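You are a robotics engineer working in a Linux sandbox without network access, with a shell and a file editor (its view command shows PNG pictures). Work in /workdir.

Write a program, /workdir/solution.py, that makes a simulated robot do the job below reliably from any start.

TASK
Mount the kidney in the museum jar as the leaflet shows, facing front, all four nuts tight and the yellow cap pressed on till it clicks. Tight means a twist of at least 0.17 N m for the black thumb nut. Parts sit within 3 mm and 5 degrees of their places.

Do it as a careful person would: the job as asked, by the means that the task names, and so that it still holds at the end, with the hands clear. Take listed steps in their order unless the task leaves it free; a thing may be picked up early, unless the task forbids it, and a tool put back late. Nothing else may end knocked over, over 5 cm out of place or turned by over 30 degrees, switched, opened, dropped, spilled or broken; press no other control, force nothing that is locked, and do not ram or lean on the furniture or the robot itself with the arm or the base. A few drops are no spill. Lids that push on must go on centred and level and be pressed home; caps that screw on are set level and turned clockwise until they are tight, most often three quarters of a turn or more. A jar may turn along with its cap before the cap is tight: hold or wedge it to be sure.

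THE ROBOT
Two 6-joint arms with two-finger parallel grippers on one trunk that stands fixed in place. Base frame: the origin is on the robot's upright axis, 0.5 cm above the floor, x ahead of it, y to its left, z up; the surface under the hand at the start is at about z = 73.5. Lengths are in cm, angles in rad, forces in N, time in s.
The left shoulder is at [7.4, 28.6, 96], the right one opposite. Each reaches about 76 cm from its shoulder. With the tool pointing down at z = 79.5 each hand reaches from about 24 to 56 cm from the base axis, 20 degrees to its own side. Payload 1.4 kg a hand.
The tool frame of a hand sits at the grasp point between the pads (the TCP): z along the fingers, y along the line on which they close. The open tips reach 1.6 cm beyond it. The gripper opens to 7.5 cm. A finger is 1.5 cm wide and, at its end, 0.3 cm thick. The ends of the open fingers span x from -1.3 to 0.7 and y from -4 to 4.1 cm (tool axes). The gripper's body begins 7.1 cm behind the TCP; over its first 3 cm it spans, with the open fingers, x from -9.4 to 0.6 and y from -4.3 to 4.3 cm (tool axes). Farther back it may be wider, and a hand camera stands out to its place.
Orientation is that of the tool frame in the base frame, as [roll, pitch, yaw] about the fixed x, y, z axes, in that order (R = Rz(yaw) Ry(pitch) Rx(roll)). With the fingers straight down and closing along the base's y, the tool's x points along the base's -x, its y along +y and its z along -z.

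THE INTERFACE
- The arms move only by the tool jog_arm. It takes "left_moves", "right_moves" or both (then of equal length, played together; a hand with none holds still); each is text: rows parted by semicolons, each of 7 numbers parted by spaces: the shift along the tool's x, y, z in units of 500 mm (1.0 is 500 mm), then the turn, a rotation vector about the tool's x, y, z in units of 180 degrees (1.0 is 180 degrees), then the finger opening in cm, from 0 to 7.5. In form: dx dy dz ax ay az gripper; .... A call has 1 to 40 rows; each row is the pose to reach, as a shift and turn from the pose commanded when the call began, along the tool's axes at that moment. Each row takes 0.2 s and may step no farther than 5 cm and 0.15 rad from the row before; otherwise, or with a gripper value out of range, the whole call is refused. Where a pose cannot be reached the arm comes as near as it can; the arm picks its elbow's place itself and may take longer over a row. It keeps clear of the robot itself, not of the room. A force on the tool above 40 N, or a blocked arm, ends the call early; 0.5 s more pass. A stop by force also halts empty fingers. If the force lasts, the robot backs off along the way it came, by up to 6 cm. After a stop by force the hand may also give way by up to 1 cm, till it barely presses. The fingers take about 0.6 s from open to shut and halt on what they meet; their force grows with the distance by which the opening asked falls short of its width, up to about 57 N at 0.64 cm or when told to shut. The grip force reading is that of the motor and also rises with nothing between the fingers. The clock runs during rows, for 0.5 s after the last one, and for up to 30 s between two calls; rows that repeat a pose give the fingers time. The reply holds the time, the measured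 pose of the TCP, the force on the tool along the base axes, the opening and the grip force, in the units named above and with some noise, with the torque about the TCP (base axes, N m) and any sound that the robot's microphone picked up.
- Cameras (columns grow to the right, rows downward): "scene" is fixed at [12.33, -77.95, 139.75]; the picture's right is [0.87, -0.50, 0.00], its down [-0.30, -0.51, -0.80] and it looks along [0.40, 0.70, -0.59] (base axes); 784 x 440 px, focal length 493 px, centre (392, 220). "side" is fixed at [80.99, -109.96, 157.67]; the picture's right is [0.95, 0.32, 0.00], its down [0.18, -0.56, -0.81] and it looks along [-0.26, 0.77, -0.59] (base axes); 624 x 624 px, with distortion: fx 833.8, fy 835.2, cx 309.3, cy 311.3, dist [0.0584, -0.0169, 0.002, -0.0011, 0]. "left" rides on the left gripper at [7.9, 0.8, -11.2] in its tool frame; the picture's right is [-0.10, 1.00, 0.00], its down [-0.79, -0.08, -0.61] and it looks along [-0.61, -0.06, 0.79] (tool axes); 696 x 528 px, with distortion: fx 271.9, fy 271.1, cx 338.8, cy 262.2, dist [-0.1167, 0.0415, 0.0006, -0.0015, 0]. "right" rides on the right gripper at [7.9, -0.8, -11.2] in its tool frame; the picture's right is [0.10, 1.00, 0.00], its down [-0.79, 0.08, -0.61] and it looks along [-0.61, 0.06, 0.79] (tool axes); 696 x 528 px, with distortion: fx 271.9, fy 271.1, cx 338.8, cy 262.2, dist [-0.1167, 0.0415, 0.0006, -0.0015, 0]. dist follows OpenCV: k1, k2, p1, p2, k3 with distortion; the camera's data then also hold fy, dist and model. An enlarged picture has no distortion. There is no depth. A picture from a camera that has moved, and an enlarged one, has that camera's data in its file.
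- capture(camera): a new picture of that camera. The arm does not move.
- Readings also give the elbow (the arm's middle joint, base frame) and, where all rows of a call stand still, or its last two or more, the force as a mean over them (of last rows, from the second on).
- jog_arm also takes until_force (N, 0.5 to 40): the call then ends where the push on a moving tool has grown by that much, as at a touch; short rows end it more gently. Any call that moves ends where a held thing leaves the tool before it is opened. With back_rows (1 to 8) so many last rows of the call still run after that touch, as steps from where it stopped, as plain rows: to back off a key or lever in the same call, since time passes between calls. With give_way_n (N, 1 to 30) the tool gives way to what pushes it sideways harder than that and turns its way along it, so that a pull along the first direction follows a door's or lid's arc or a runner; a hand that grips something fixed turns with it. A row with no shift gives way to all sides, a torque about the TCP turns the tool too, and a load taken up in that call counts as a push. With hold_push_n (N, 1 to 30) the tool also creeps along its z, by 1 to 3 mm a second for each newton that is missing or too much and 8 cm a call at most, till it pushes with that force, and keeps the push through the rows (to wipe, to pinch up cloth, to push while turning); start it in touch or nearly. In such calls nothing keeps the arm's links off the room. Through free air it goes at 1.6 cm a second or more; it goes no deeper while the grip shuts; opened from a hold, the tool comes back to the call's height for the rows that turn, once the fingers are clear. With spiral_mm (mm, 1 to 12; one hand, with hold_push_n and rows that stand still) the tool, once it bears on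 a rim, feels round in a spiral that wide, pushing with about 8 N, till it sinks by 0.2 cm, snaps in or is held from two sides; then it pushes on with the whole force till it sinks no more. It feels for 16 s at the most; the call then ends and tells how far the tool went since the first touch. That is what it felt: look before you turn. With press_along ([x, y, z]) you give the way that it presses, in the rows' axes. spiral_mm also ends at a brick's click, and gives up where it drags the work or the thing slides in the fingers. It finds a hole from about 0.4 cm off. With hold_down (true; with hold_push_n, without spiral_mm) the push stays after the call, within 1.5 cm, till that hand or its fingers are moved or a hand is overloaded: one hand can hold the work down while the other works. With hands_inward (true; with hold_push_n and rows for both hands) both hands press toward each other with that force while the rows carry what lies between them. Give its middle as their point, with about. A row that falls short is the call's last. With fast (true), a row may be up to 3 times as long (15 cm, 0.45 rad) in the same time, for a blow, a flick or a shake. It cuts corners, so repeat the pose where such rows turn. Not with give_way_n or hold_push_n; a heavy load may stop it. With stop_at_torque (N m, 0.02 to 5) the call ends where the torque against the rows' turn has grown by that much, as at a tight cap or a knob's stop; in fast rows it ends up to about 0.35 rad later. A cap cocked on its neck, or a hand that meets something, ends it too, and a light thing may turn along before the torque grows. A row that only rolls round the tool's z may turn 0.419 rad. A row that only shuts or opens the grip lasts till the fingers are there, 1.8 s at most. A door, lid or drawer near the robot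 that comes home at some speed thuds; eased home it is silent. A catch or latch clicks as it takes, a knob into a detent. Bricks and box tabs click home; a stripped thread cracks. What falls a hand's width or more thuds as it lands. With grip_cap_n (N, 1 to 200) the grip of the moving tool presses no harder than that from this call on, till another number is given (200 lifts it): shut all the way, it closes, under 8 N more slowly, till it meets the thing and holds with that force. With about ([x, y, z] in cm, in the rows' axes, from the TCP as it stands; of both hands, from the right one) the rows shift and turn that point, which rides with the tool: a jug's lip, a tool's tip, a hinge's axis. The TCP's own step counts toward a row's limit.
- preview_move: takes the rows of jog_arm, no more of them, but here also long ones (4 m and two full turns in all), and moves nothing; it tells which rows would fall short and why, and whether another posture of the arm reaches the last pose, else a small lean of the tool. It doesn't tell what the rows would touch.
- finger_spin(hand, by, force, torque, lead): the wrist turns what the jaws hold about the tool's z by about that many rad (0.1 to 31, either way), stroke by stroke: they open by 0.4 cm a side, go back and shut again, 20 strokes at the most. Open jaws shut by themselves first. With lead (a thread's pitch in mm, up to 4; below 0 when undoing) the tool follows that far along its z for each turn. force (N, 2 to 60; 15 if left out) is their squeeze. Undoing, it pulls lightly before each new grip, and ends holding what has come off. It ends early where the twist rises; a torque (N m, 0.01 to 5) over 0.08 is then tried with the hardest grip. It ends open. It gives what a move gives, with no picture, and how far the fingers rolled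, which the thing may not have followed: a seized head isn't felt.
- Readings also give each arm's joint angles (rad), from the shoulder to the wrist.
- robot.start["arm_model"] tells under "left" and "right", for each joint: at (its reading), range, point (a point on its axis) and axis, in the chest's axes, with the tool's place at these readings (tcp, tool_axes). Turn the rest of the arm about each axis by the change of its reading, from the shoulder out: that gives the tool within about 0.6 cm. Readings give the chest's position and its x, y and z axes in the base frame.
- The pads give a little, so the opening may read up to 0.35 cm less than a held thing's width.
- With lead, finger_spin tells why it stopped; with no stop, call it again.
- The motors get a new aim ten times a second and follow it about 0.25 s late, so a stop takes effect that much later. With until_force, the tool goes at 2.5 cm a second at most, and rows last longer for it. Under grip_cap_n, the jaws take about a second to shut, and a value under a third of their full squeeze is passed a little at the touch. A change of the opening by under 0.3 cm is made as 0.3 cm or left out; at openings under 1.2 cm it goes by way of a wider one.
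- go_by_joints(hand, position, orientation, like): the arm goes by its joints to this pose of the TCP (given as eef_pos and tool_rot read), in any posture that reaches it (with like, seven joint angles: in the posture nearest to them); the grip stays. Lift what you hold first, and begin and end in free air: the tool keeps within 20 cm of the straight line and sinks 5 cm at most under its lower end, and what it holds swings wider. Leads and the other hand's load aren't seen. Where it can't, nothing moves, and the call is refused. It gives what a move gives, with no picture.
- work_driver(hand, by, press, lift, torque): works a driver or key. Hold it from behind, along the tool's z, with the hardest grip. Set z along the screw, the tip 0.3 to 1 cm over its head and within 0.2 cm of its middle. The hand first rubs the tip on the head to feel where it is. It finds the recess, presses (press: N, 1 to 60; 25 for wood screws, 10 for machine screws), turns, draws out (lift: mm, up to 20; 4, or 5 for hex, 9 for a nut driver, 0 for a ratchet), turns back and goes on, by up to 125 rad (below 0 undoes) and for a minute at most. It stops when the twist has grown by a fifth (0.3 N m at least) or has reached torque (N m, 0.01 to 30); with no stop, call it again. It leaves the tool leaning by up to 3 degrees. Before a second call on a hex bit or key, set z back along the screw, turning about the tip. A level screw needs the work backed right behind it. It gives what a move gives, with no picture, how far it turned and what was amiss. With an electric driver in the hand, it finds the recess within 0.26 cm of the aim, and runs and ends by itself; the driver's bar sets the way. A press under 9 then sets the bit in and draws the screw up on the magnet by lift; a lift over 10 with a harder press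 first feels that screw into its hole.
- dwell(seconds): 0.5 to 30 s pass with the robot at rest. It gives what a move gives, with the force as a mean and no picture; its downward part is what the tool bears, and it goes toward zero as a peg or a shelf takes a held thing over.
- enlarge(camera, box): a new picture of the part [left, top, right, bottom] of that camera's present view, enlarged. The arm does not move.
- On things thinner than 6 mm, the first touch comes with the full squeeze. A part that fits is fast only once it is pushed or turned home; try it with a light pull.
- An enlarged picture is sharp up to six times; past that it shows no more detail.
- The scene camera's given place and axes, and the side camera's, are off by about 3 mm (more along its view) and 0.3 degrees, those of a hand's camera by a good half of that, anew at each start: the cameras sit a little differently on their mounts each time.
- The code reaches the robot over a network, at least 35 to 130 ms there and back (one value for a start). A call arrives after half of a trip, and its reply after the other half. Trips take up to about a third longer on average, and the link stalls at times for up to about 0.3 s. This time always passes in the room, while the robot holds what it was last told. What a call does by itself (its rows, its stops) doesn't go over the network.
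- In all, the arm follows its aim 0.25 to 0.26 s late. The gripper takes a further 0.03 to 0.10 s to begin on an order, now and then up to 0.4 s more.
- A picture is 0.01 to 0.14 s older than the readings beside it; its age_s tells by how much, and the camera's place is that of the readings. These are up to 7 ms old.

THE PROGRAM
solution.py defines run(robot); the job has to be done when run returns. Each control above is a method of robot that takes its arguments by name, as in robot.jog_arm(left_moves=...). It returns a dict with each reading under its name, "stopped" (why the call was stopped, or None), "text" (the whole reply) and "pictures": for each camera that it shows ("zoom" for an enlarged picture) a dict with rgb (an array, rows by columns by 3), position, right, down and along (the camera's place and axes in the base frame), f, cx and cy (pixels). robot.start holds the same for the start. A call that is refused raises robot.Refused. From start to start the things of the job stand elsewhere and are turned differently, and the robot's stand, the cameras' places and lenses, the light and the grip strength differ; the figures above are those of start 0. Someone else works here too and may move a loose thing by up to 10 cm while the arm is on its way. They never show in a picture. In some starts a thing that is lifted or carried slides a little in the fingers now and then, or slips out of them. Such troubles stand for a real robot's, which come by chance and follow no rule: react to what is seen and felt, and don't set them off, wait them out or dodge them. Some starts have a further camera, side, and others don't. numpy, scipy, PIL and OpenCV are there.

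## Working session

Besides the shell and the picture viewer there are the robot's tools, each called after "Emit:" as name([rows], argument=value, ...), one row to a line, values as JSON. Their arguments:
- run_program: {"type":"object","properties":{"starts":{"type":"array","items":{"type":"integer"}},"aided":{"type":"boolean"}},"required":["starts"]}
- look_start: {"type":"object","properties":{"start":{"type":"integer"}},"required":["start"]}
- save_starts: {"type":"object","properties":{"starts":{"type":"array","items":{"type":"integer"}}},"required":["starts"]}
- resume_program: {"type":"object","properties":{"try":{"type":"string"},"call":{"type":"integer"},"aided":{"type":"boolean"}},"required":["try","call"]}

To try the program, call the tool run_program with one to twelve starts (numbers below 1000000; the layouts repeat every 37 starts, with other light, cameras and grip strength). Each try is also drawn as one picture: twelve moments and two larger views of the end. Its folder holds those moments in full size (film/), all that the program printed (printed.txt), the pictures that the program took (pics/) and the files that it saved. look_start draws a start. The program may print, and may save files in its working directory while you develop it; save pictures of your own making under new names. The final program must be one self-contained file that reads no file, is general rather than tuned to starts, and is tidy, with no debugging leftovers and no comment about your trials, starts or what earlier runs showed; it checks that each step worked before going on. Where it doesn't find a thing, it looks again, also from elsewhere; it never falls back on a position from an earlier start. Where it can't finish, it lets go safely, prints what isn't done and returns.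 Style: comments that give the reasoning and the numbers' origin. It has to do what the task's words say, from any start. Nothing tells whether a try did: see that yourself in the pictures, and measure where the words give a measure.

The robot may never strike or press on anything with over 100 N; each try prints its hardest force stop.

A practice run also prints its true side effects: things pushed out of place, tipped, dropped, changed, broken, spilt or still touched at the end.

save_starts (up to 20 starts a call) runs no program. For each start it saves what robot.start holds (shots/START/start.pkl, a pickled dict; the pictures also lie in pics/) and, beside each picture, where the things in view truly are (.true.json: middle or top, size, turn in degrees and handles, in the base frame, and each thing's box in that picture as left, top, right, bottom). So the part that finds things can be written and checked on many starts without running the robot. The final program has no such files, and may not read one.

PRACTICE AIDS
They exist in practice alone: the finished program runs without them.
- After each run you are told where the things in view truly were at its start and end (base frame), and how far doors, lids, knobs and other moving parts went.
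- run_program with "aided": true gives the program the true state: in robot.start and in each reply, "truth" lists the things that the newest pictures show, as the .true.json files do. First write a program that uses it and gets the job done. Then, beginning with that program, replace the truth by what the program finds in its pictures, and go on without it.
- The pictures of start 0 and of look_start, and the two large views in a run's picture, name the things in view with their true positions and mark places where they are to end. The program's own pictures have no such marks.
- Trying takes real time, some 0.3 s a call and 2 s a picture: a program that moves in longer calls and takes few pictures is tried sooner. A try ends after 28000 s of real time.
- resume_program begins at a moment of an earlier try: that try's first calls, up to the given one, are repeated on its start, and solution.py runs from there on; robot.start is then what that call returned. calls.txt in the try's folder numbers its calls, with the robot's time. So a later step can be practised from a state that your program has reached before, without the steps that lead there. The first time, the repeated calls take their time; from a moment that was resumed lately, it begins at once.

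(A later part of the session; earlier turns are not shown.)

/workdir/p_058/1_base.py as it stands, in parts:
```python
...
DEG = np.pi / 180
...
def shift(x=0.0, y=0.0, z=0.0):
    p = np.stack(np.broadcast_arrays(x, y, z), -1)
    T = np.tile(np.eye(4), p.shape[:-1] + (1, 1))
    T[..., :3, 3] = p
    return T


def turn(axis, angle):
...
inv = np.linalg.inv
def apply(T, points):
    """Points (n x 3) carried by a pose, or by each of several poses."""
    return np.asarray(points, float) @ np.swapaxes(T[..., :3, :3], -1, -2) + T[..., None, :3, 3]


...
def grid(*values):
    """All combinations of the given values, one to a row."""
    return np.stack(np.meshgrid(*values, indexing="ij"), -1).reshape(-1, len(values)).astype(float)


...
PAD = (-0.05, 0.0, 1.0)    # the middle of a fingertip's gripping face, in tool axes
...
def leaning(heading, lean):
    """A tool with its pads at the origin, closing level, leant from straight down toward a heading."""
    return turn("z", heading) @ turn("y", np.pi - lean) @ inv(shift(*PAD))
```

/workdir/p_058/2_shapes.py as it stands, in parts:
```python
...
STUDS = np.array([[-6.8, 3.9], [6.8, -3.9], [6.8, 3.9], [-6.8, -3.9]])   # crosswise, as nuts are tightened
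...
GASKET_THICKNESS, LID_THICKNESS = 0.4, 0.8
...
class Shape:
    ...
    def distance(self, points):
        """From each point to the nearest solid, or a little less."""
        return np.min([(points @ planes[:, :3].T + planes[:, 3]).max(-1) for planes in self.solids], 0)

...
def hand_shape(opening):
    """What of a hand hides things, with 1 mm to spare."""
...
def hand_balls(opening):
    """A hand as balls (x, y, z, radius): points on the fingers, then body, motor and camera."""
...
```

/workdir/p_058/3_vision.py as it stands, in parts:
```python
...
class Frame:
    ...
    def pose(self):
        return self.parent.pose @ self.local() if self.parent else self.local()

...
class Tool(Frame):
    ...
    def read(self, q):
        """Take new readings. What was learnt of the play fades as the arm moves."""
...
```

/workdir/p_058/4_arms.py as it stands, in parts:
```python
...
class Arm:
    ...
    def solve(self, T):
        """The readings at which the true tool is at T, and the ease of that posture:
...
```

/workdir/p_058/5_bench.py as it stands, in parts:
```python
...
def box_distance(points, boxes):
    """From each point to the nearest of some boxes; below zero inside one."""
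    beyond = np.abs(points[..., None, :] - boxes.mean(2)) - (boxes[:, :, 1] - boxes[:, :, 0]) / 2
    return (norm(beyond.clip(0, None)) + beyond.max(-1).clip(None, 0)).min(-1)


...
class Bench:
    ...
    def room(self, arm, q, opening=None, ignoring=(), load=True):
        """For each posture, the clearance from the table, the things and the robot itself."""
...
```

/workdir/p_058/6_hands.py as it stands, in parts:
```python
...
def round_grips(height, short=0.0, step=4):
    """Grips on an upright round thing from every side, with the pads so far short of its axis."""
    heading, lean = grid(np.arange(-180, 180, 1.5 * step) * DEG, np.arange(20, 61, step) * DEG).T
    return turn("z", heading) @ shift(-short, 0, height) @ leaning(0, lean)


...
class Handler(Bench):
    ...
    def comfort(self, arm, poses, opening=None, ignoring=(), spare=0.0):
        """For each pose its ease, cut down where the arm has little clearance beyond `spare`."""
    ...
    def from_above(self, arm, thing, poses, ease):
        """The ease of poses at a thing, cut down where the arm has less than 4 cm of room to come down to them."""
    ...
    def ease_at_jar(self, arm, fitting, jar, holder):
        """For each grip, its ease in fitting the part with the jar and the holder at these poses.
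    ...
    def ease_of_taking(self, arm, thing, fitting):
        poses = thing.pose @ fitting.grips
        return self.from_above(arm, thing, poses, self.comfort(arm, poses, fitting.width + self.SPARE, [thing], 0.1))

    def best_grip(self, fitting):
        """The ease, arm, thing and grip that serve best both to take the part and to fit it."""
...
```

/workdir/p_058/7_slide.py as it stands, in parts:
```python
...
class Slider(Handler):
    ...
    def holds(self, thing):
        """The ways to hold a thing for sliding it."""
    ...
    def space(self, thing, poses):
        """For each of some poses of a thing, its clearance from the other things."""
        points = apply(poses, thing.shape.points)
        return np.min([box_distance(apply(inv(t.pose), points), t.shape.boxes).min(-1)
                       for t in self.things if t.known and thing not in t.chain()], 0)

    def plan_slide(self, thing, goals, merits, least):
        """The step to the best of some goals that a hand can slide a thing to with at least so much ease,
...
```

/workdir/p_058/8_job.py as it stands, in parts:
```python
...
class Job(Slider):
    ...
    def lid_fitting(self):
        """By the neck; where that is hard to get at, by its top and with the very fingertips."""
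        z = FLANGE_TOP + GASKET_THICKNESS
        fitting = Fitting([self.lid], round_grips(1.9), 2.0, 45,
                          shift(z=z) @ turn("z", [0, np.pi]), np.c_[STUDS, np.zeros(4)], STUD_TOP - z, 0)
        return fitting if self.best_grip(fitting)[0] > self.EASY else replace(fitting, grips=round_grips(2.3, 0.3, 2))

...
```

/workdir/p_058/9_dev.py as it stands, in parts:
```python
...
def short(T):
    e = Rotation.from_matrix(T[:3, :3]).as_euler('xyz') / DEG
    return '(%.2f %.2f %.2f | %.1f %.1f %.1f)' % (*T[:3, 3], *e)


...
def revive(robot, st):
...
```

```bash
cd /workdir && ./L 058.97 'STEP 5' 'guess|lower|inspect' 170 | grep -v ' o0[0-9][0-9] ' | head -24; for r in runs/*start23 runs/*start60; do echo $r; grep -E "STEP [5-8]|grip |plan |TROUBLE" $r/log.txt | tail -8 | cut -c1-170; done; cat p/7_slide.py
```

```text
[269 475s] ===== STEP 5 bringing gasket and lid within reach clock 302.4 MB 218
[269 484s] plan jar -0.02518684275816781 0.2594153992394226 False
[269 484s] ===== STEP 6 the gasket on the jar clock 302.4 MB 218
[269 484s] grip right 1.0373366146118697 (0.51 -4.05 1.26 | 180.0 27.5 -0.0)
[286 504s] shut 2.43
[329 566s] ===== STEP 7 the lid on the gasket clock 380.8 MB 218
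[329 566s] grip left -26.12787094357715 (0.69 0.00 3.22 | 180.0 20.0 0.0)
[329 566s] TROUBLE neither hand can bring the lid to the jar
[361 604s] grip left -26.120382522591598 (0.69 0.00 3.22 | 180.0 20.0 0.0)
[361 604s] TROUBLE neither hand can bring the lid to the jar
[393 634s] grip left -26.115795945395604 (0.69 0.00 3.22 | 180.0 20.0 0.0)
[393 634s] TROUBLE neither hand can bring the lid to the jar
[425 661s] grip left -26.11691697532663 (0.69 0.00 3.22 | 180.0 20.0 0.0)
[425 661s] TROUBLE neither hand can bring the lid to the jar
[457 689s] grip left -26.118815832221614 (0.69 0.00 3.22 | 180.0 20.0 0.0)
[457 689s] TROUBLE neither hand can bring the lid to the jar
runs/011_start23
runs/041_start23
[306 395s] grip left -25.601926485661423 (0.39 0.00 2.92 | 180.0 20.0 0.0)
[306 395s] TROUBLE neither hand can bring the lid to the jar
[339 416s] grip left -25.599936819477946 (0.39 0.00 2.92 | 180.0 20.0 0.0)
[339 416s] TROUBLE neither hand can bring the lid to the jar
[372 437s] grip left -25.595861328975587 (0.39 0.00 2.92 | 180.0 20.0 0.0)
[372 437s] TROUBLE neither hand can bring the lid to the jar
[405 458s] grip left -25.600566909875496 (0.39 0.00 2.92 | 180.0 20.0 0.0)
[405 458s] TROUBLE neither hand can bring the lid to the jar
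runs/042_start23
[77 156s] grip left 2.749880743620301 (-5.30 0.00 10.86 | 180.0 81.0 180.0)
[140 227s] grip left 3.281401319971411 (-4.29 0.00 10.91 | 180.0 78.0 180.0)
[205 300s] ===== STEP 5 bringing gasket and lid within reach clock 227.5 MB 220
[205 304s] plan jar 0.45105637145310407 0.7570168264808635 False
[205 304s] ===== STEP 6 the gasket on the jar clock 227.5 MB 220
[205 305s] grip right 2.9378616781006945 (0.58 -4.05 1.22 | 180.0 32.5 -0.0)
[255 363s] ===== STEP 7 the lid on the gasket clock 296.1 MB 220
[255 363s] grip right 0.19463530267718454 (-0.75 -0.83 2.88 | 180.0 52.0 -132.0)
runs/045_start60
[314 694s] ===== STEP 7 the lid on the gasket clock 346.6 MB 218
[314 695s] grip right 0.18710444927474867 (-0.75 -0.83 2.88 | 180.0 52.0 -132.0)
[384 841s] ===== STEP 8 nut 1 on and tight clock 442.0 MB 218
[384 843s] grip right 3.3046144656799328 (0.68 0.00 1.73 | 180.0 40.0 0.0)
[609 1532s] grip right 3.7523326078587433 (0.39 0.00 1.92 | 180.0 20.0 0.0)
[768 2110s] grip right 3.1578373869162424 (0.34 0.38 1.86 | 180.0 28.0 48.0)
[978 2860s] grip right 3.0850099465478085 (0.08 0.77 1.63 | 180.0 48.0 84.0)
[1169 3546s] grip right 3.0661672641948483 (0.49 0.16 1.86 | 180.0 28.0 18.0)
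# ---------------------------------------------------------------------------
# Sliding things on the table. The wrists bend too little to take the sheets
# from any side, so the holder, and at times the jar, is turned toward the arm
# first, and afterwards put back.
# ---------------------------------------------------------------------------

def slid(T, steps):
    """A pose on the table after steps of x, y and yaw."""
    x, y, yaw = np.moveaxis(steps, -1, 0)
    return shift(x, y) @ T @ turn("z", yaw)


def slide_between(A, B):
    return np.concatenate([(B - A)[..., :2, 3], wrap(yaw_of(B) - yaw_of(A))[..., None]], -1)


ARC = np.array([1, 1, 7])      # weighs such a step: a turn counts as its arc at the edge of the holder or jar


@dataclass
class Hold:
    grips: np.ndarray      # tool poses on the thing, at several leans
    width: float           # of the thing between the fingers
    approach: np.ndarray   # the shift from which they come
    drawback: float        # what it costs in merit, being less firm than others


class Slider(Handler):
    def __init__(self, robot):
        super().__init__(robot)
        self.homes = {}        # where the things that get slid have to end
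        self.sliding = None    # the one that is being slid just now

    def holds(self, thing):
        """The ways to hold a thing for sliding it."""
        if thing is self.jar:      # across the flange
            places = [(6.7, 0, 13.75, 0, 3.0, 0)]
        else:                      # across a front block; aslant, with the next block or without, the hand clears the kidney
            places = [(5, -3.4, 2.6, 0, 2.76, 0), (5, -2.41, 2.6, 49, 4.2, 0), (5.16, -3.4, 2.6, 25, 3.25, 0.8)]
        for x, y, z, slant, width, drawback in places:
            for side in -1, 1:
                way = shift(side * x, y, z) @ turn("z", (90 + side * slant) * DEG)
                approach = shift(z=2) if thing is self.jar else way @ shift(-2, 0, 1.2) @ inv(way)
                yield Hold(way @ leaning(0, np.arange(22, 62, 3) * DEG), width, approach, drawback)

    def space(self, thing, poses):
        """For each of some poses of a thing, its clearance from the other things."""
        points = apply(poses, thing.shape.points)
        return np.min([box_distance(apply(inv(t.pose), points), t.shape.boxes).min(-1)
                       for t in self.things if t.known and thing not in t.chain()], 0)

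    def plan_slide(self, thing, goals, merits, least):
        """The step to the best of some goals that a hand can slide a thing to with at least so much ease,
        with that arm and its hold."""
        steps, family, options = slide_between(thing.pose, goals), self.family(thing), []
        for hold in self.holds(thing):
            for arm in self.arms:
                at_first = np.min([self.comfort(arm, thing.pose @ T @ hold.grips, hold.width + 0.7, [thing])
                                   for T in (np.eye(4), hold.approach)], 0)
                usable = hold.grips[(at_first > 0.4) & (arm.solve(thing.pose @ hold.grips)[1] > least)]
                at_last = arm.solve(goals[:, None] @ usable)[1]
                options += [(merits[i] + 0.1 * min(ease.max(), at_first.max(), 3) - hold.drawback, steps[i], arm, hold,
                             usable[ease > least]) for i, ease in enumerate(at_last) if (ease > least).any()]
        for _, step, arm, hold, usable in sorted(options, key=lambda option: -option[0]):
            path, opening = slid(thing.pose, np.linspace(step, 0, 5)), hold.width + 0.7
            space = self.space(thing, path)
            if space.min() < min(space[-1] - 0.01, 1.0):
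                continue
            ease = self.comfort(arm, thing.pose @ usable, opening, [thing])
            for T in path[0] @ hold.approach, *path:
                left = ease > 0.4
                ease[left] = np.minimum(ease[left], self.comfort(arm, T @ usable[left], opening, family, 0.5))
            if ease.max() > 0.4:
                return step, arm, usable[ease.argmax()], hold.width, hold.approach
        return None

    def drag(self, arm, thing, width, step):
        """Shut the fingers on a thing and move it by a step. The soft arm has to be told ahead of where it is."""
        start, on_tool = thing.pose, inv(arm.pose) @ thing.pose
        length, told, riding = norm(step * ARC), 0, on_tool

        def gone(T):
            return (slide_between(start, T) * ARC) @ unit(step * ARC)

        if thing is self.jar:      # the inner finger may meet the top of a groove's rib, 0.6 cm before the flange
            self.pinch(arm, thing, width, 50, more=0.75)
        else:
            self.pinch(arm, thing, width, 20)
        for second_go in False, True:
            if second_go:          # the grip yields by up to 10 degrees: see by how much, and make up for it
                thing.may_slide(0.7)
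                self.look(self.eyes(arm)[::-1], self.family(thing))
                riding = inv(arm.pose) @ thing.pose
            # A lead of 2.5 cm is more than twice what the jar takes: then the thing is up against something.
            while gone(thing.pose) < length - 0.2 and told < gone(arm.pose @ on_tool) + 2.5:
                stride = np.clip(length - gone(thing.pose), 0.25, 0.6)
                T = slid(start, step * (told + stride) / length) @ inv(on_tool)
                if arm.solve(T)[1] < 0.05:
                    break
                told += stride
                arm.kick(T)
                thing.value = slid(thing.value, slide_between(thing.pose, arm.pose @ riding))
                log('slide %.1f %.1f of %.1f' % (told, gone(thing.pose), length), short(inv(start) @ arm.pose @ on_tool), arm.width, arm.torque)

    def slide(self, thing, step, arm, grip, width, approach):
        """Go to a thing, slide it by a step, let go and see where it has got to."""
        way_in = arm.solve(arm.line(thing.pose @ grip, thing.pose @ approach @ grip))[0]
        arm.fingers(max(width + 1.5, width + 0.7, key=lambda opening: self.room(arm, way_in, opening).min()))
        self.travel(arm, thing.pose @ approach @ grip, slid(thing.pose, np.linspace(0, step, 3)) @ grip)
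        arm.settle(thing.pose @ approach @ grip, within=0.2)
        self.confirm([thing], [arm.camera])
        for share in 1, 0.5, 0:
            T = shift(*approach[:3, 3] * share) @ grip
            arm.glide(thing.pose @ T, 0.5)
            self.look([arm.camera], self.family(thing))
            arm.settle(thing.pose @ T, within=0.12, tries=4)
        self.sliding = thing
        self.drag(arm, thing, width, step)
        arm.back_off(arm.pose)
        arm.fingers(max(width, arm.width) + 0.6)
        arm.back_off(thing.pose @ approach @ inv(thing.pose) @ arm.pose)
        thing.may_slide(0.5)
        self.confirm([thing], self.eyes(arm))
        self.sliding = None

    def slide_to_best(self, thing, goals, merit):
        """Slide a thing till none of the goals has much more merit than where it stands."""
        merits = np.concatenate([merit(goals[i:i + 60]) for i in range(0, len(goals), 60)])      # in lots, to spare memory
        for _ in range(4):
            better = merits > merit(thing.pose) + 0.7
            choice = thing, goals[better], merits[better]
            plan = better.any() and (self.plan_slide(*choice, 1.5) or self.plan_slide(*choice, 0.5))
            log('plan', thing.name, merit(thing.pose), merits.max(), plan and (plan[0] * [1, 1, 57.3], plan[1].side, short(plan[2])))
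            if not plan:
                break
            self.slide(thing, *plan)

    def round_home(self, thing, distance, angle):
        """Poses within these limits of where a thing stood. The jar is only turned: held by
        its top, it would tip sooner than slide."""
        x, y, _ = slide_between(self.homes[thing], thing.pose)
        places = ([x], [y]) if thing is self.jar else [np.linspace(-distance, distance, 9)] * 2
        steps = grid(*places, np.arange(-angle, angle + 1, 4) * DEG)
        return slid(self.homes[thing], steps[(norm(steps[:, :2]) <= distance) | (thing is self.jar)])

    def bring_in_reach(self, thing, ease_at, distance, angle):
        """Move a thing, as little as will do and within these limits, to where the work on it is easy."""
        def merit(poses):
            ease, step = ease_at(poses), slide_between(self.homes[thing], poses)
            too_far = (abs(step[..., 2]) / DEG - angle).clip(0, None)
            return 2.5 * np.tanh(ease.clip(0, None) / 1.2) + ease.clip(None, 0) - 0.1 * norm(step * ARC) - 0.3 * too_far
        self.slide_to_best(thing, self.round_home(thing, distance, angle), merit)

    def far(self, thing, poses):
        """Things may end 5 cm and 30 degrees from where they stood: the share of that which poses take up."""
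        step = slide_between(self.homes[thing], poses)
        return np.maximum(norm(step[..., :2]) / 5, abs(step[..., 2]) / (30 * DEG))

    def put_back(self, thing):
        if self.far(thing, thing.pose) > 0.6:
            self.slide_to_best(thing, self.round_home(thing, 4, 24), lambda poses: -2 * self.far(thing, poses))
        if self.far(thing, thing.pose) > 0.92:
            raise Trouble(f"I can't get the {thing.name} back to its place")
```

View /workdir/runs/058_start97/film.png

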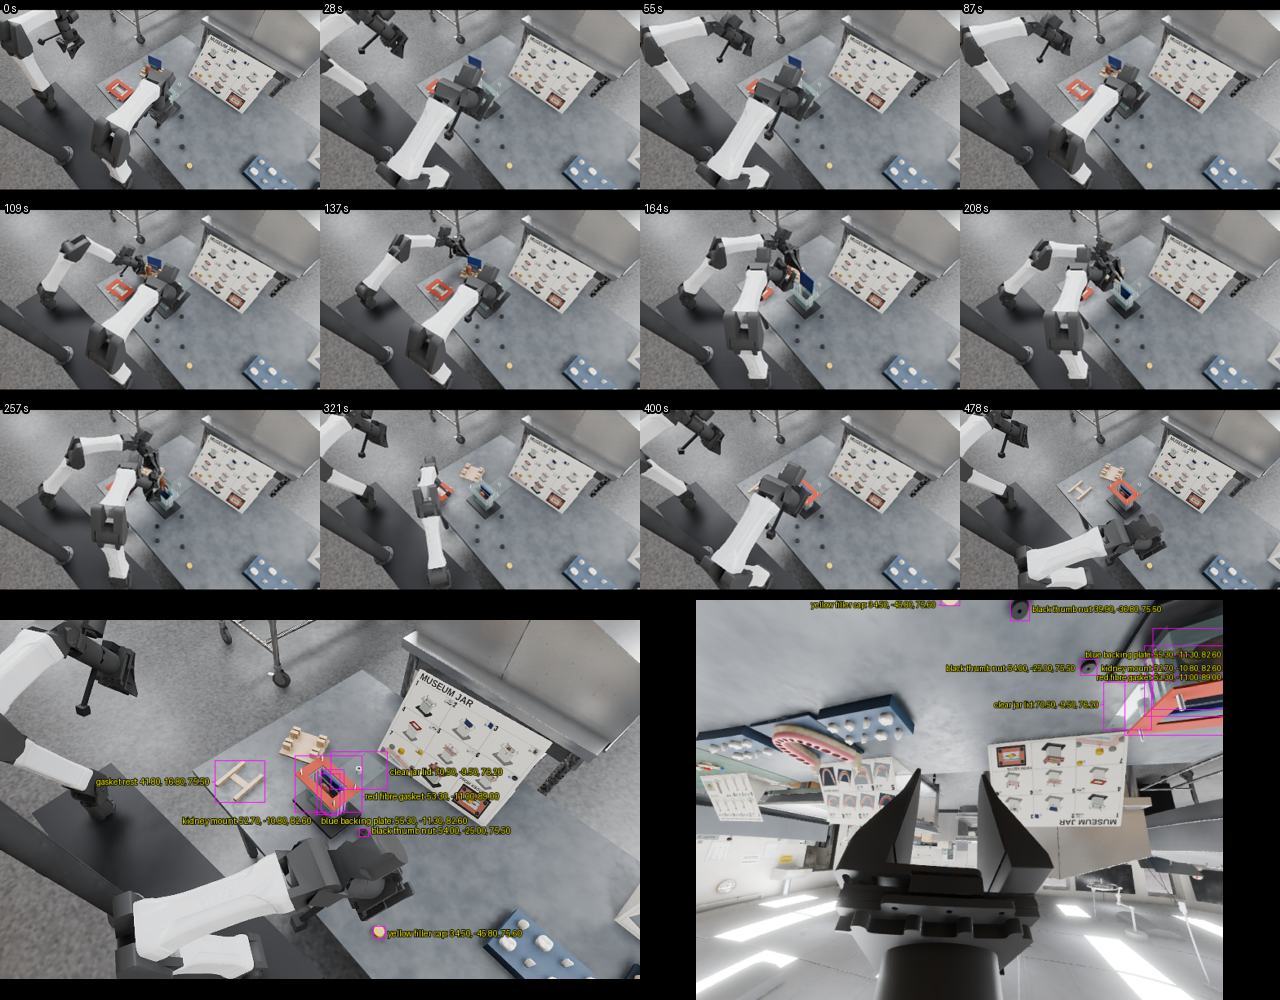

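```bash
cd /workdir && cat > /tmp/h.py <<'E'
import sys,glob,warnings,os; warnings.simplefilter('ignore')
os.chdir('/tmp')
exec(''.join(open(f).read() for f in sorted(glob.glob('/workdir/p/[1-9]*.py'))))
E
cat > /tmp/a.py <<'E'
exec(open('/tmp/h.py').read())
for f in '058_start97/cp_07.pkl','058_start97/cp_05.pkl','045_start60/cp_05.pkl':
    b=revive(None,'/workdir/runs/'+f); arm=b.right; print(f,short(b.lid.pose),short(b.jar.pose))
    F=b.lid_fitting()
    for g in round_grips(1.9),round_grips(2.3,0.3,2):
        f_=replace(F,grips=g); poses=b.lid.pose@g
        s=arm.solve(poses)[1]; c=b.comfort(arm,poses,3.8,[b.lid],0.1); t=b.ease_of_taking(arm,b.lid,f_); j=b.ease_at_jar(arm,f_,b.jar.pose,b.holder.pose)
        print(' solve',s.max(),'comfort',c.max(),short(poses[c.argmax()]),'take',t.max(),short(poses[t.argmax()]),'both',np.minimum(t,j).max())
    v=b.lid.value
    for d in (0,-2),(0,-3),(0,-6),(0,-9),(-1,-3),(-2,0),(2,-2):
        b.lid.value=shift(*d)@v
        print(d,b.best_grip(b.lid_fitting())[0], b.best_grip(replace(F,grips=round_grips(1.9)))[0], b.space(b.lid,b.lid.pose))
    b.lid.value=v
    holes = np.c_[STUDS, np.full(4, LID_THICKNESS)]
    for h in holes:
      for sgn in 1,-1:
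        opening, corner = 3.0, (0.45, -1.62*sgn, 1.6)
        grips = round_grips(0) @ shift(*PAD) @ turn("z", 12*sgn * DEG) @ inv(shift(*corner))
        poses=shift(*apply(b.lid.pose,[h])[0])@grips
        q = arm.solve(poses)[0]
        ease = np.min([b.comfort(arm, shift(z=1.5) @ poses, opening, spare=0.5), b.comfort(arm, poses, opening, b.things)], 0)
        e=b.from_above(arm,b.lid,poses,ease); print('hole',apply(b.lid.pose,[h])[0],sgn,e.max(),short(poses[e.argmax()]))
E
python /tmp/a.py
```

```text
058_start97/cp_07.pkl (70.90 -9.29 74.41 | -0.0 -0.0 -5.1) (53.66 -10.71 74.41 | 0.0 -0.0 -96.4)
 solve 3.9036813510212625 comfort -0.3062531893472342 (70.13 -9.38 76.94 | -180.0 48.0 -173.1) take -0.3062531893472342 (70.13 -9.38 76.94 | -180.0 48.0 -173.1) both -0.3062531893472342
 solve 4.227513675842509 comfort 0.41486610643456456 (70.04 -10.01 77.29 | -180.0 52.0 -140.1) take 0.3786410773414062 (70.04 -10.01 77.29 | -180.0 52.0 -140.1) both -0.19319290895769559
(0, -2) 1.0968008450666815 0.3705048295533686 2.3720728695824884
(0, -3) 1.2198171165561362 0.5882168492678715 2.4843150589015925
(0, -6) 1.4767098554530733 0.6021099371467997 2.8210416268589196
(0, -9) 0.7670728378867864 0.7670728378867864 3.157768194816254
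(-1, -3) 0.8934646123277474 0.8934646123277474 1.4906341790731343
(-2, 0) 0.7151380665081642 -24.110280999140812 0.16022673128930856
(2, -2) -28.848524130049924 -28.53134126391923 4.35943462923954
hole [64.47 -4.81 75.21] 1 -0.3062531893472342 (64.35 -3.02 76.68 | 160.2 57.9 127.0)
hole [64.47 -4.81 75.21] -1 -0.3062531893472342 (63.25 -5.90 76.86 | -167.0 46.6 173.6)
hole [ 77.33 -13.78  75.21] 1 -1.0123731250834425 (76.04 -12.52 76.68 | 160.2 57.9 169.0)
hole [ 77.33 -13.78  75.21] -1 -0.9998317001159052 (76.66 -15.44 76.68 | -160.2 57.9 -145.0)
hole [78.02 -6.01 75.21] 1 -3.7139149682101262 (76.61 -4.90 76.68 | 160.2 57.9 175.0)
hole [78.02 -6.01 75.21] -1 -3.712580370346444 (77.53 -7.73 76.68 | -160.2 57.9 -139.0)
hole [ 63.78 -12.58  75.21] 1 -0.3062531893472342 (62.16 -13.03 76.81 | 165.1 50.4 -121.0)
hole [ 63.78 -12.58  75.21] -1 -0.3062531893472342 (64.64 -13.81 76.98 | -172.6 31.2 -123.9)
058_start97/cp_05.pkl (70.66 -9.29 74.50 | -0.0 -0.0 -4.9) (53.42 -10.75 74.50 | 0.0 -0.0 -96.4)
 solve 3.843021557814147 comfort -0.34360344719404523 (69.84 -9.04 76.92 | -180.0 56.0 163.1) take -0.3437236257277765 (70.15 -10.02 76.86 | -180.0 60.0 -124.9) both -0.3437236257277765
 solve 4.169968918234048 comfort 0.41494170641217065 (69.81 -10.01 77.38 | -180.0 52.0 -139.9) take 0.33784595915896887 (69.81 -10.01 77.38 | -180.0 52.0 -139.9) both -0.34352298019334704
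(0, -2) 1.032545194127799 0.3116347419690797 2.3633207991156078
(0, -3) 1.2784175144440653 0.5883075362325257 2.474138701880933
(0, -6) 1.399492719031933 0.54086986874335 2.8065924101769233
(0, -9) 1.476539541775871 0.6966630673273286 3.1390461184729146
(-1, -3) 1.0202667619919765 1.0202667619919765 1.4802979739840323
(-2, 0) 0.9390620243164264 -24.0450482538387 0.15400353779164622
(2, -2) -28.783755695829143 -28.46661381667799 4.351002254909434
hole [64.22 -4.82 75.3 ] 1 -0.34165778007521963 (64.12 -3.14 76.90 | 165.1 50.4 137.0)
hole [64.22 -4.82 75.3 ] -1 -0.34130468840997796 (63.01 -5.91 76.95 | -167.0 46.6 173.6)
hole [ 77.1  -13.76  75.3 ] 1 -1.0555082545793226 (75.82 -12.51 76.78 | 160.2 57.9 169.0)
hole [ 77.1  -13.76  75.3 ] -1 -1.0448271228267387 (76.44 -15.42 76.78 | -160.2 57.9 -145.0)
hole [77.77 -5.99 75.3 ] 1 -3.732868375387561 (76.36 -4.88 76.78 | 160.2 57.9 175.0)
hole [77.77 -5.99 75.3 ] -1 -3.7332393463378253 (77.29 -7.71 76.78 | -160.2 57.9 -139.0)
hole [ 63.55 -12.59  75.3 ] 1 -0.3392490193748787 (61.93 -13.04 76.90 | 165.1 50.4 -121.0)
hole [ 63.55 -12.59  75.3 ] -1 -0.33965303559175375 (62.32 -13.54 77.03 | -170.1 39.0 159.5)
045_start60/cp_05.pkl (70.79 -9.63 73.93 | 0.0 0.0 -5.3) (53.54 -11.01 73.93 | -0.0 0.0 -96.7)
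 solve 4.015353624590674 comfort -0.3062531893472342 (69.97 -9.38 76.35 | 180.0 56.0 162.7) take -0.3062531893472342 (69.97 -9.38 76.35 | 180.0 56.0 162.7) both -0.3062531893472342
 solve 4.347376610615058 comfort 0.4149543927392386 (69.93 -10.35 76.81 | 180.0 52.0 -140.3) take 0.4149543927392386 (69.93 -10.35 76.81 | 180.0 52.0 -140.3) both 0.23345593853012758
(0, -2) 1.3026912843400638 0.5689906980159378 2.3654700890842904
(0, -3) 1.6279604737429665 0.5883003003623116 2.4826411141032523
(0, -6) 0.8076793694536804 0.8076793694536804 2.834154189160067
(0, -9) 0.9620587096498454 0.9620587096498454 3.185667264216889
(-1, -3) 1.3917649750341354 1.3917649750341354 1.489529362639182
(-2, 0) 0.9300021188333488 -23.957716371951477 0.14490453611828968
(2, -2) -28.697695148689576 -28.38491418546718 4.351693592012396
hole [64.37 -5.12 74.73] 1 -0.3062531893472342 (63.62 -3.80 76.48 | 171.4 35.1 -176.7)
hole [64.37 -5.12 74.73] -1 -0.3062531893472342 (64.38 -6.65 76.48 | -171.4 35.1 -153.3)
hole [ 77.2  -14.14  74.73] 1 -0.8944213295961916 (75.92 -12.89 76.21 | 160.2 57.9 169.0)
hole [ 77.2  -14.14  74.73] -1 -0.8873155824557202 (76.54 -15.80 76.21 | -160.2 57.9 -145.0)
hole [77.92 -6.37 74.73] 1 -3.593111974171272 (76.51 -5.26 76.21 | 160.2 57.9 175.0)
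hole [77.92 -6.37 74.73] -1 -3.5968438408602807 (77.43 -8.10 76.21 | -160.2 57.9 -139.0)
hole [ 63.66 -12.89  74.73] 1 -0.3779090407971566 (62.34 -12.17 76.50 | 172.6 31.2 -140.1)
hole [ 63.66 -12.89  74.73] -1 -0.3062531893472342 (61.95 -13.23 76.27 | -162.9 54.2 152.8)
```

```bash
cd /workdir && cat > /tmp/a.py <<'E'
exec(open('/tmp/h.py').read())
np.set_printoptions(precision=1)
b=revive(None,'/workdir/runs/058_start97/cp_05.pkl'); arm=b.right
H=np.arange(10,80,6); Ls=np.arange(30,57,2)
for z,sh in (2.3,0.3),(2.5,0.4):
    P=shift(*b.lid.pose[:3,3])@turn('z',H*DEG)[None]@shift(-sh,0,z)@leaning(0,Ls*DEG)[:,None]
    q,e=arm.solve(P); r=b.room(arm,q.reshape(-1,6),3.8,[b.lid,b.table,b.left],load=False).reshape(e.shape)
    print(H)
    for l,a,c in zip(Ls,e,r): print(l,' '.join('%4.1f/%4.1f'%t if t[0]>-.2 else '    .    ' for t in zip(a,c)))
E
python /tmp/a.py; sed -n 1,30p p/2_shapes.py
```

```text
[10 16 22 28 34 40 46 52 58 64 70 76]
30     .         .         .         .         .         .         .         .         .         .         .         .    
32     .         .         .         .         .         .         .         .         .         .         .         .    
34     .         .         .         .         .         .         .         .         .         .         .         .    
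36     .         .         .         .         .         .         .         .         .         .         .         .    
38     .         .         .         .         .         .         .         .         .         .         .         .    
40     .         .         .         .         .         .         .         .         .         .         .         .    
42     .         .         .         .         .         .         .         .         .         .         .         .    
44     .         .         .         .         .         .         .         .         .         .         .         .    
46     .         .         .         .         .         .         .         .         .         .         .         .    
48  0.3/-3.3  0.4/-2.8  0.4/-2.1  0.2/-1.3     .         .         .         .         .         .         .         .    
50  1.0/-3.4  1.1/-2.9  1.1/-2.2  0.9/-1.3  0.4/-0.1     .         .         .         .         .         .         .    
52  1.7/-3.5  1.8/-2.9  1.7/-2.2  1.5/-1.4  1.1/-0.1  0.5/ 0.2     .         .         .         .         .         .    
54  2.3/-3.5  2.4/-3.0  2.4/-2.3  2.1/-1.4  1.7/-0.3  1.1/-0.3  0.3/-0.1     .         .         .         .         .    
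56  2.9/-3.1  3.0/-3.0  3.0/-2.3  2.7/-1.4  2.3/-1.0  1.6/-0.9  0.8/-0.6     .         .         .         .         .    
[10 16 22 28 34 40 46 52 58 64 70 76]
30     .         .         .         .         .         .         .         .         .         .         .         .    
32     .         .         .         .         .         .         .         .         .         .         .         .    
34     .         .         .         .         .         .         .         .         .         .         .         .    
36     .         .         .         .         .         .         .         .         .         .         .         .    
38     .         .         .         .         .         .         .         .         .         .         .         .    
40     .         .         .         .         .         .         .         .         .         .         .         .    
42     .         .         .         .         .         .         .         .         .         .         .         .    
44     .         .         .         .         .         .         .         .         .         .         .         .    
46     .         .         .         .         .         .         .         .         .         .         .         .    
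48  0.4/-3.4  0.5/-2.9  0.5/-2.2  0.3/-1.3     .         .         .         .         .         .         .         .    
50  1.1/-3.5  1.2/-3.0  1.2/-2.3  0.9/-1.4  0.5/-0.1     .         .         .         .         .         .         .    
52  1.8/-3.6  1.9/-3.0  1.8/-2.3  1.6/-1.5  1.2/-0.1  0.6/ 0.4     .         .         .         .         .         .    
54  2.4/-3.6  2.5/-3.1  2.5/-2.4  2.2/-1.5  1.8/-0.2  1.2/-0.1  0.3/ 0.0     .         .         .         .         .    
56  3.0/-3.3  3.2/-3.1  3.1/-2.4  2.8/-1.5  2.4/-0.9  1.7/-0.7  0.9/-0.4     .         .         .         .         .    
# ---------------------------------------------------------------------------
# Shapes. Sizes in cm, measured on close-up pictures from several sides. Each
# thing has its origin under its middle, x along its long side and z up; the
# jar's label and the kidney face -y.
# ---------------------------------------------------------------------------

# How an outline shows: the change of colour from outside to inside (zeros: any
# change), and the grey levels a pixel at which it counts as clear.
LOOKS = {"dark": ([-1 / 3] * 3, 3.0), "bright": ([1 / 3] * 3, 3.0), "red": ([1, -0.5, -0.5], 5.0),
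         "blue": ([-0.8, -0.2, 1], 3.0), "yellow": ([0.5, 0.5, -1], 5.0), "wood": ([1, 0, -0.7], 3.0),
         "plain": ([0, 0, 0], 2.5), "steel": ([0, 0, 0], 5.0), "glass": ([0, 0, 0], 1.3)}

STUDS = np.array([[-6.8, 3.9], [6.8, -3.9], [6.8, 3.9], [-6.8, -3.9]])   # crosswise, as nuts are tightened
STUD_TOP = 16.73
JAR_FLOOR = 2.2
FLANGE_TOP = 14.0
FRONT_GROOVE, REAR_GROOVE = 0.355, 1.955      # y of their middles; they are 0.62 wide
SHEET_HEIGHT = 11.2
GASKET_THICKNESS, LID_THICKNESS = 0.4, 0.8
LID_TOP = FLANGE_TOP + GASKET_THICKNESS + LID_THICKNESS
NECK_TOP = 2.8
REST_HEIGHT = 1.4
NUT_HEIGHT, NUT_WIDTH = 1.4, 2.5
THREAD_START, PITCH = 0.48, 0.08              # a nut slides down its stud to this height over the lid; M5
CAP_HEIGHT, CAP_WIDTH = 1.6, 2.7
MIDDLE = 0.9                                  # the height of the middle of a nut's head, and about that of the cap's
CAP_DEPTH, CAP_SNAP = 1.28, 0.12              # how far the cap goes over the neck, and the last of that under force


def both(half):
```

```bash
cd /workdir && cat > /tmp/a.py <<'E'
exec(open('/tmp/h.py').read())
b=revive(None,'/workdir/runs/058_start97/cp_05.pkl'); arm=b.right
F=b.lid_fitting(); v=b.jar.value
for a in range(-64,65,8):
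    b.jar.value=v@turn('z',a*DEG); t0=time.time()
    t=b.ease_of_taking(arm,b.lid,F); t1=time.time()-t0; j=b.ease_at_jar(arm,F,b.jar.pose,b.holder.pose)
    g=b.jar.pose; b.jar.value=v
    p=b.plan_slide(b.jar,g[None],np.zeros(1),0.5)
    print(a,'take %.2f both %.2f'%(t.max(),np.minimum(t,j).max()),'%.1fs'%t1, p and p[1].side)
E
python /tmp/a.py; grep -l "\] draw " runs/04*/log.txt runs/05*/log.txt; for f in runs/04[2-7]*/log.txt runs/058*/log.txt; do echo -n "$(echo $f | sed 's/runs.//; s/_start/./; s/.log.txt//'):$(grep -A12 'STEP 7' $f | grep -m1 'grip ' | awk '{printf "%.2f",$5}') "; done
```

```text
-64 take 0.00 both 0.00 0.1s None
-56 take 0.00 both 0.00 0.1s None
-48 take 0.24 both 0.24 0.1s None
-40 take 1.09 both 0.77 0.1s None
-32 take 1.19 both 0.81 0.1s None
-24 take 0.97 both -0.34 0.1s None
-16 take 0.67 both -0.34 0.1s None
-8 take 0.42 both -0.34 0.1s None
0 take 0.34 both -0.34 0.1s None
8 take 0.03 both 0.03 0.1s None
16 take -0.34 both -0.34 0.1s None
24 take -0.34 both -0.34 0.1s None
32 take -0.34 both -0.34 0.1s None
40 take -0.34 both -0.34 0.1s None
48 take -0.06 both -0.06 0.1s None
56 take -0.01 both -0.01 0.1s None
64 take 0.00 both 0.00 0.1s None
runs/045_start42/log.txt
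042.22:2.94 042.23:0.19 042.26:2.49 042.27:0.99 042.29:3.02 042.30:3.04 042.31:3.06 042.32:3.08 043.38:3.09 043.45:3.07 043.51:3.18 043.70:3.31 043.72:3.33 043.73:3.29 044.0: 045.38:3.09 045.42:0.90 045.45:3.08 045.46:1.02 045.47:3.06 045.49: 045.60:0.19 045.61:3.01 045.64: 045.65:3.04 045.67: 045.72:3.33 046.49: 046.64: 046.67: 046.74: 046.75: 046.76: 046.77: 046.78: 046.79: 046.80: 046.81: 046.82: 047.83:1.14 047.84:3.14 047.85:3.12 047.86:3.02 047.87:3.08 047.88:3.37 047.89: 047.90:3.02 047.91:3.12 047.92:3.01 047.93:3.05 047.94:3.20 058.100: 058.101:1.26 058.102:3.20 058.103:3.11 058.104:3.16 058.105:3.05 058.106:3.28 058.95:3.04 058.96: 058.97:-26.13 058.98:3.38 058.99:3.09 
```

```bash
cd /workdir && cat > /tmp/a.py <<'E'
exec(open('/tmp/h.py').read())
b=revive(None,'/workdir/runs/058_start97/cp_05.pkl'); thing=b.jar
for hold in b.holds(thing):
    for arm in b.arms:
        print(arm.side, hold.grips[0][:3,3]); print(arm.solve(thing.pose@hold.grips)[1])
        for T in (np.eye(4), hold.approach): print(b.comfort(arm, thing.pose @ T @ hold.grips, hold.width + 0.7, [thing]))
E
python /tmp/a.py; grep -h "plan jar" runs/04[5-7]*/log.txt runs/058*/log.txt | grep -v False | cut -c1-150 | head -40; grep -n "def jar_shape" -A28 p/2_shapes.py
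```

```text
left [-6.7  -0.42 14.66]
[-2.96 -1.83 -0.69  0.44  1.56  2.69  3.81  4.93  6.04  7.13  8.21  9.26  9.9   9.63]
[-2.96 -1.83 -0.69 -0.59 -0.53 -0.46 -0.38 -0.3  -0.21 -0.28 -0.44 -0.6  -0.75 -0.91]
[-3.66 -2.52 -1.39 -0.36  0.87  2.    3.13  4.26  5.38  6.38  6.41  6.45  6.49  6.55]
right [-6.7  -0.42 14.66]
[-0.76  0.32  1.4   2.49  3.57  4.66  5.74  6.81  7.88  8.93  9.94  9.62  9.3   9.  ]
[-0.76 -0.71 -0.65 -0.59 -0.53 -0.45 -0.38 -0.3  -0.21 -0.28 -0.44 -0.6  -0.75 -0.91]
[-1.46 -0.38  0.7   1.78  2.87  3.96  5.05  6.13  6.36  6.38  6.41  6.45  6.49  6.55]
left [ 6.7  -0.42 14.66]
[-10.86  -9.86  -8.85  -7.85  -6.84  -5.84  -4.85  -3.86  -2.87  -1.9   -0.95  -0.37   0.88   1.77]
[-10.86  -9.86  -8.85  -7.85  -6.84  -5.84  -4.85  -3.86  -2.87  -1.9   -0.95  -0.37  -0.61  -0.77]
[-11.47 -10.47  -9.46  -8.46  -7.45  -6.44  -5.44  -4.43  -3.44  -2.45  -1.47  -0.51   0.42   1.32]
right [ 6.7  -0.42 14.66]
[ 5.53  6.74  7.81  8.74  9.66 10.58 11.5  12.42 12.22 11.63 11.02 10.44  9.89  9.37]
[-0.54 -0.55 -0.49 -0.43 -0.37 -0.29 -0.22 -0.14 -0.05 -0.14 -0.3  -0.46 -0.61 -0.77]
[4.73 5.94 6.65 6.6  6.56 6.53 6.52 6.51 6.53 6.55 6.57 6.61 6.66 6.71]
[237 543s] plan jar 1.1374406027805253 2.318748611449734 None
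[47 209s] plan jar 0.5700066754286954 2.338881261949647 (array([ 0.,  0., 12.]), 'left', '(-6.70 -0.82 14.23 | 180.0 52.0 -90.0)')
[116 376s] plan jar 0.5273036635478555 2.339514111573915 (array([ 0.  ,  0.  , 12.08]), 'left', '(-6.70 -0.85 14.18 | 180.0 55.0 -90.0)')
[197 552s] plan jar 0.5262399704598044 2.3390830159767177 (array([ 0.  ,  0.  , 12.07]), 'left', '(-6.70 -0.85 14.18 | 180.0 55.0 -90.0)')
[278 722s] plan jar 0.5974586908282082 2.3380249361856182 (array([ 0.  ,  0.  , 11.94]), 'left', '(-6.70 -0.87 14.14 | 180.0 58.0 -90.0)')
[44 148s] plan jar -0.3550866349654031 2.3364779668608464 (array([ 0.,  0., 12.]), 'left', '(-6.70 -0.90 14.09 | 180.0 61.0 -90.0)')
[41 172s] plan jar -4.485376261281445 2.2641052816100142 (array([ 0.,  0., 16.]), 'left', '(-6.70 -0.82 14.23 | 180.0 52.0 -90.0)')
[94 271s] plan jar -4.654320143925298 2.2615920635827638 (array([ 0.  ,  0.  , 15.94]), 'left', '(-6.70 -0.82 14.23 | 180.0 52.0 -90.0)')
[147 362s] plan jar -4.5322958955435375 2.2623771456852797 (array([ 0. ,  0. , 15.9]), 'left', '(-6.70 -0.82 14.23 | 180.0 52.0 -90.0)')
[203 452s] plan jar -4.459475536284704 2.2624218940135457 (array([ 0.  ,  0.  , 15.81]), 'left', '(-6.70 -0.82 14.23 | 180.0 52.0 -90.0)')
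[258 537s] plan jar -4.396609150306809 2.2616012887036225 (array([ 0.  ,  0.  , 15.68]), 'left', '(-6.70 -0.82 14.23 | 180.0 52.0 -90.0)')
[45 188s] plan jar -0.3233821264583647 2.3337319148208917 (array([ 0.,  0., 12.]), 'left', '(-6.70 -0.82 14.23 | 180.0 52.0 -90.0)')
[101 279s] plan jar -0.3078226448128645 2.3359515406023665 (array([ 0.  ,  0.  , 11.98]), 'left', '(-6.70 -0.82 14.23 | 180.0 52.0 -90.0)')
[155 365s] plan jar -0.022892398412296927 2.3362882394781157 (array([ 0.  ,  0.  , 11.96]), 'left', '(-6.70 -0.82 14.23 | 180.0 52.0 -90.0)')
[212 446s] plan jar 0.06284449005935547 2.3368698036808175 (array([ 0.  ,  0.  , 11.92]), 'left', '(-6.70 -0.82 14.23 | 180.0 52.0 -90.0)')
[267 526s] plan jar 0.1109972209267456 2.3370505640826504 (array([ 0.  ,  0.  , 11.88]), 'left', '(-6.70 -0.82 14.23 | 180.0 52.0 -90.0)')
[43 113s] plan jar 0.5818117313632822 2.3237581631981246 (array([ 0.,  0., 12.]), 'left', '(-6.70 -0.82 14.33 | 180.0 52.0 -90.0)')
[41 102s] plan jar -4.464136546186097 2.2642229812614834 (array([ 0.,  0., 16.]), 'left', '(-6.70 -0.82 14.33 | 180.0 52.0 -90.0)')
[45 110s] plan jar -0.3235511680329006 2.333437792714277 (array([ 0.,  0., 12.]), 'left', '(-6.70 -0.82 14.33 | 180.0 52.0 -90.0)')
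[215 357s] plan jar 1.1723689159128317 2.3303505592395553 None
[41 114s] plan jar 0.5614903969433422 2.324557532705341 (array([ 0.,  0., 12.]), 'left', '(-6.70 -0.82 14.33 | 180.0 52.0 -90.0)')
[44 112s] plan jar -4.807863286423718 2.238184986761163 (array([ 0.,  0., 20.]), 'left', '(-6.70 -0.82 14.33 | 180.0 52.0 -90.0)')
[44 79s] plan jar -8.298136453138738 2.2401724438508754 (array([ 0.,  0., 20.]), 'left', '(-6.70 -0.90 14.19 | 180.0 61.0 -90.0)')
[43 123s] plan jar -0.6752118885340366 2.293921693374372 (array([ 0.,  0., 12.]), 'left', '(-6.70 -0.82 14.33 | 180.0 52.0 -90.0)')
[41 135s] plan jar -4.145661191179656 2.264734976253132 (array([ 0.,  0., 16.]), 'left', '(-6.70 -0.82 14.33 | 180.0 52.0 -90.0)')
[111 219s] plan jar 0.6920126989820301 2.346858591927529 (array([0.  , 0.  , 8.19]), 'left', '(-6.70 -0.79 14.37 | 180.0 49.0 -90.0)')
[41 137s] plan jar 0.8752677095339206 2.3554062157235633 (array([0., 0., 8.]), 'left', '(-6.70 -0.82 14.33 | 180.0 52.0 -90.0)')
[44 112s] plan jar -0.9247096618077393 2.225222705976208 (array([ 0.,  0., 20.]), 'left', '(-6.70 -0.90 14.19 | 180.0 61.0 -90.0)')
[44 133s] plan jar -0.3509153415860406 2.336573127188875 (array([ 0.,  0., 12.]), 'left', '(-6.70 -0.90 14.19 | 180.0 61.0 -90.0)')
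92:def jar_shape():
93-    s = Shape()
94-    s.box(both(9), both(6.5), (0, 1.52))
95-    s.box(both(5.8), both(3.4), (1.52, FLANGE_TOP))
96-    s.convex(np.vstack([grid(both(9), both(6.38), (0.12, 1.4)), grid(both(8.88), both(6.5), (0.12, 1.4)),
97-                        grid(both(8.88), both(6.38), (0, 1.52))]), "dark", above=0.12)
98-    s.convex(s.box(both(8.2), both(5.3), (13.2, FLANGE_TOP)), "glass", 0.7, 0.5, solid=False)
99-    for x in (-5.2, -4.6), (4.6, 5.2):
100-        for a, b in (-0.46, 0.04), (0.67, 1.64), (2.27, 2.8):
101-            s.convex(np.vstack([grid(x, (a, b), (JAR_FLOOR, 13.1)), grid(x, (a + 0.2, b - 0.2), [13.71])]),
102-                     "plain", 0.6, 0.5)
103-    for x, y in STUDS:
104-        s.box((x - 0.25, x + 0.25), (y - 0.25, y + 0.25), (FLANGE_TOP, STUD_TOP))
105-        s.convex(lathe([(0.25, FLANGE_TOP), (0.25, STUD_TOP - 0.17), (0.14, STUD_TOP)], x, y, 16), "steel", 1.5)
106-    return s
107-
108-
109-def holder_shape():
110-    s = Shape()
111-    s.convex(s.box(both(7), both(6), (0, 0.78)), "wood", crease=0.5, above=0)
112-    for x in (-6.38, -3.62), (3.62, 6.38):
113-        for y in (-4.0, -2.73), (-2.06, -0.83), (2.0, 3.28), (3.94, 5.18):
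114-            s.convex(s.box(x, y, (0.78, 3.38)), "steel", 0.5, 1.0, above=0.78)
115-    return s
116-
117-
118-def plate_shape():
119-    s = Shape()
120-    s.convex(s.box(both(5.1), both(0.22), (0, SHEET_HEIGHT)), "blue", crease=0.3)
```

```bash
cd /workdir && for f in runs/*/log.txt; do awk -v f=$f '/STEP/{s=$5} s==5 && /plan jar/{print f, $0}' $f | cut -c1-170; done; for f in runs/04[2-7]*/log.txt runs/058*/log.txt; do echo -n "$(echo $f | sed 's/runs.//; s/_start/./; s/.log.txt//'):$(grep -A12 'STEP 6' $f | grep -m1 'grip ' | awk '{printf "%.2f",$5}') "; done | sed 's/[0-9.]*: //g'; cat > /tmp/a.py <<'E'
exec(open('/tmp/h.py').read())
b=revive(None,'/workdir/runs/058_start97/cp_05.pkl'); thing=b.jar; arm=b.right
hand=hand_balls(3.7)
for y in 0,-0.5,-0.8,-1.0,-1.2,-1.5:
    g=shift(6.7,y,13.75)@turn('z',90*DEG)@leaning(0,np.arange(22,62,3)*DEG)
    P=apply(g,hand[:,:3]); rim=np.array([[(-8.2,8.2),(-5.3,-2.8),(13.2,14)],[(6.55,7.05),(-4.15,-3.65),(14,16.73)]])
    print(y,b.comfort(arm, thing.pose @ g, 3.7, [thing]),'\n    ',(box_distance(P,rim)-hand[:,3]).min(1), hand_shape(3.7).distance(apply(inv(g),grid(np.linspace(4,5.2,13),[-2.8],[14]))).min(1))
E
python /tmp/a.py
```

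```text
runs/042_start23/log.txt [205 304s] plan jar 0.45105637145310407 0.7570168264808635 False
runs/043_start51/log.txt [297 346s] plan jar 0.6601132665017277 0.9451929192632709 False
runs/045_start47/log.txt [237 543s] plan jar 1.1374406027805253 2.318748611449734 None
runs/045_start60/log.txt [200 499s] plan jar 0.4679684785061578 0.7902774562592793 False
runs/047_start84/log.txt [215 357s] plan jar 1.1723689159128317 2.3303505592395553 None
runs/058_start97/log.txt [269 484s] plan jar -0.02518684275816781 0.2594153992394226 False
042.22:1.81 042.23:2.94 042.26:1.81 042.27:2.93 042.29:2.83 042.30:1.25 042.31:2.48 042.32:2.93 043.38:2.57 043.45:1.69 043.51:0.49 043.70:1.29 043.72:2.93 043.73:1.20 045.38:2.38 045.42:1.76 045.45:2.28 045.46:1.89 045.47:0.66 045.60:2.98 045.61:1.59 045.65:2.54 045.72:2.93 047.83:0.92 047.84:0.62 047.85:1.20 047.86:2.68 047.87:2.95 047.88:0.81 047.90:0.84 047.91:2.96 047.92:2.64 047.93:1.98 047.94:2.43 058.101:1.31 058.102:2.50 058.103:2.62 058.104:2.20 058.105:2.28 058.106:1.82 058.95:2.94 058.97:1.04 058.98:1.86 058.99:2.86 0 [-0.54 -0.55 -0.49 -0.43 -0.37 -0.29 -0.22 -0.14 -0.05 -0.14 -0.3  -0.46 -0.61 -0.77] 
     [1.8  1.73 1.67 1.59 1.48 1.37 1.26 1.16 1.06 0.97 0.88 0.74 0.6  0.45] [1.69 1.62 1.54 1.46 1.36 1.26 1.16 1.05 0.93 0.81 0.68 0.55 0.42 0.28]
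-0.5 [0.15 0.3  0.45 0.6  0.75 0.91 0.81 0.71 0.62 0.54 0.48 0.46 0.48 0.53] 
     [1.35 1.28 1.21 1.14 1.08 1.02 0.94 0.83 0.72 0.61 0.5  0.4  0.3  0.22] [1.23 1.17 1.11 1.03 0.95 0.87 0.79 0.69 0.6  0.5  0.39 0.29 0.18 0.06]
-0.8 [0.81 0.78 0.8  0.85 0.94 1.05 1.18 1.32 1.47 1.62 1.67 1.61 1.56 1.53] 
     [1.1  1.03 0.95 0.88 0.81 0.75 0.69 0.64 0.59 0.52 0.41 0.31 0.2  0.09] [ 0.96  0.9   0.84  0.78  0.71  0.64  0.56  0.48  0.4   0.31  0.22  0.12  0.03 -0.03]
-1.0 [1.6  1.55 1.53 1.52 1.55 1.6  1.67 1.76 1.87 1.99 2.12 2.26 2.34 2.3 ] 
     [0.95 0.88 0.8  0.73 0.65 0.58 0.51 0.45 0.4  0.36 0.34 0.31 0.2  0.09] [ 0.78  0.72  0.67  0.61  0.55  0.48  0.41  0.34  0.26  0.18  0.1   0.01 -0.07 -0.16]
-1.2 [2.4  2.34 2.3  2.28 2.28 2.3  2.34 2.4  2.47 2.56 2.67 2.78 2.91 3.04] 
     [0.78 0.75 0.67 0.6  0.52 0.44 0.37 0.29 0.23 0.17 0.14 0.13 0.12 0.09] [ 0.59  0.54  0.49  0.44  0.38  0.32  0.26  0.19  0.12  0.05 -0.02 -0.1  -0.18 -0.26]
-1.5 [3.6  3.54 3.49 3.45 3.44 3.43 3.45 3.48 3.53 3.59 3.66 3.75 3.85 3.96] 
     [ 0.48  0.46  0.44  0.43  0.43  0.36  0.29  0.22  0.15  0.07 -0.01 -0.08 -0.16 -0.18] [ 0.33  0.29  0.24  0.19  0.14  0.09  0.03 -0.02 -0.08 -0.14 -0.2  -0.27 -0.33 -0.35]
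```

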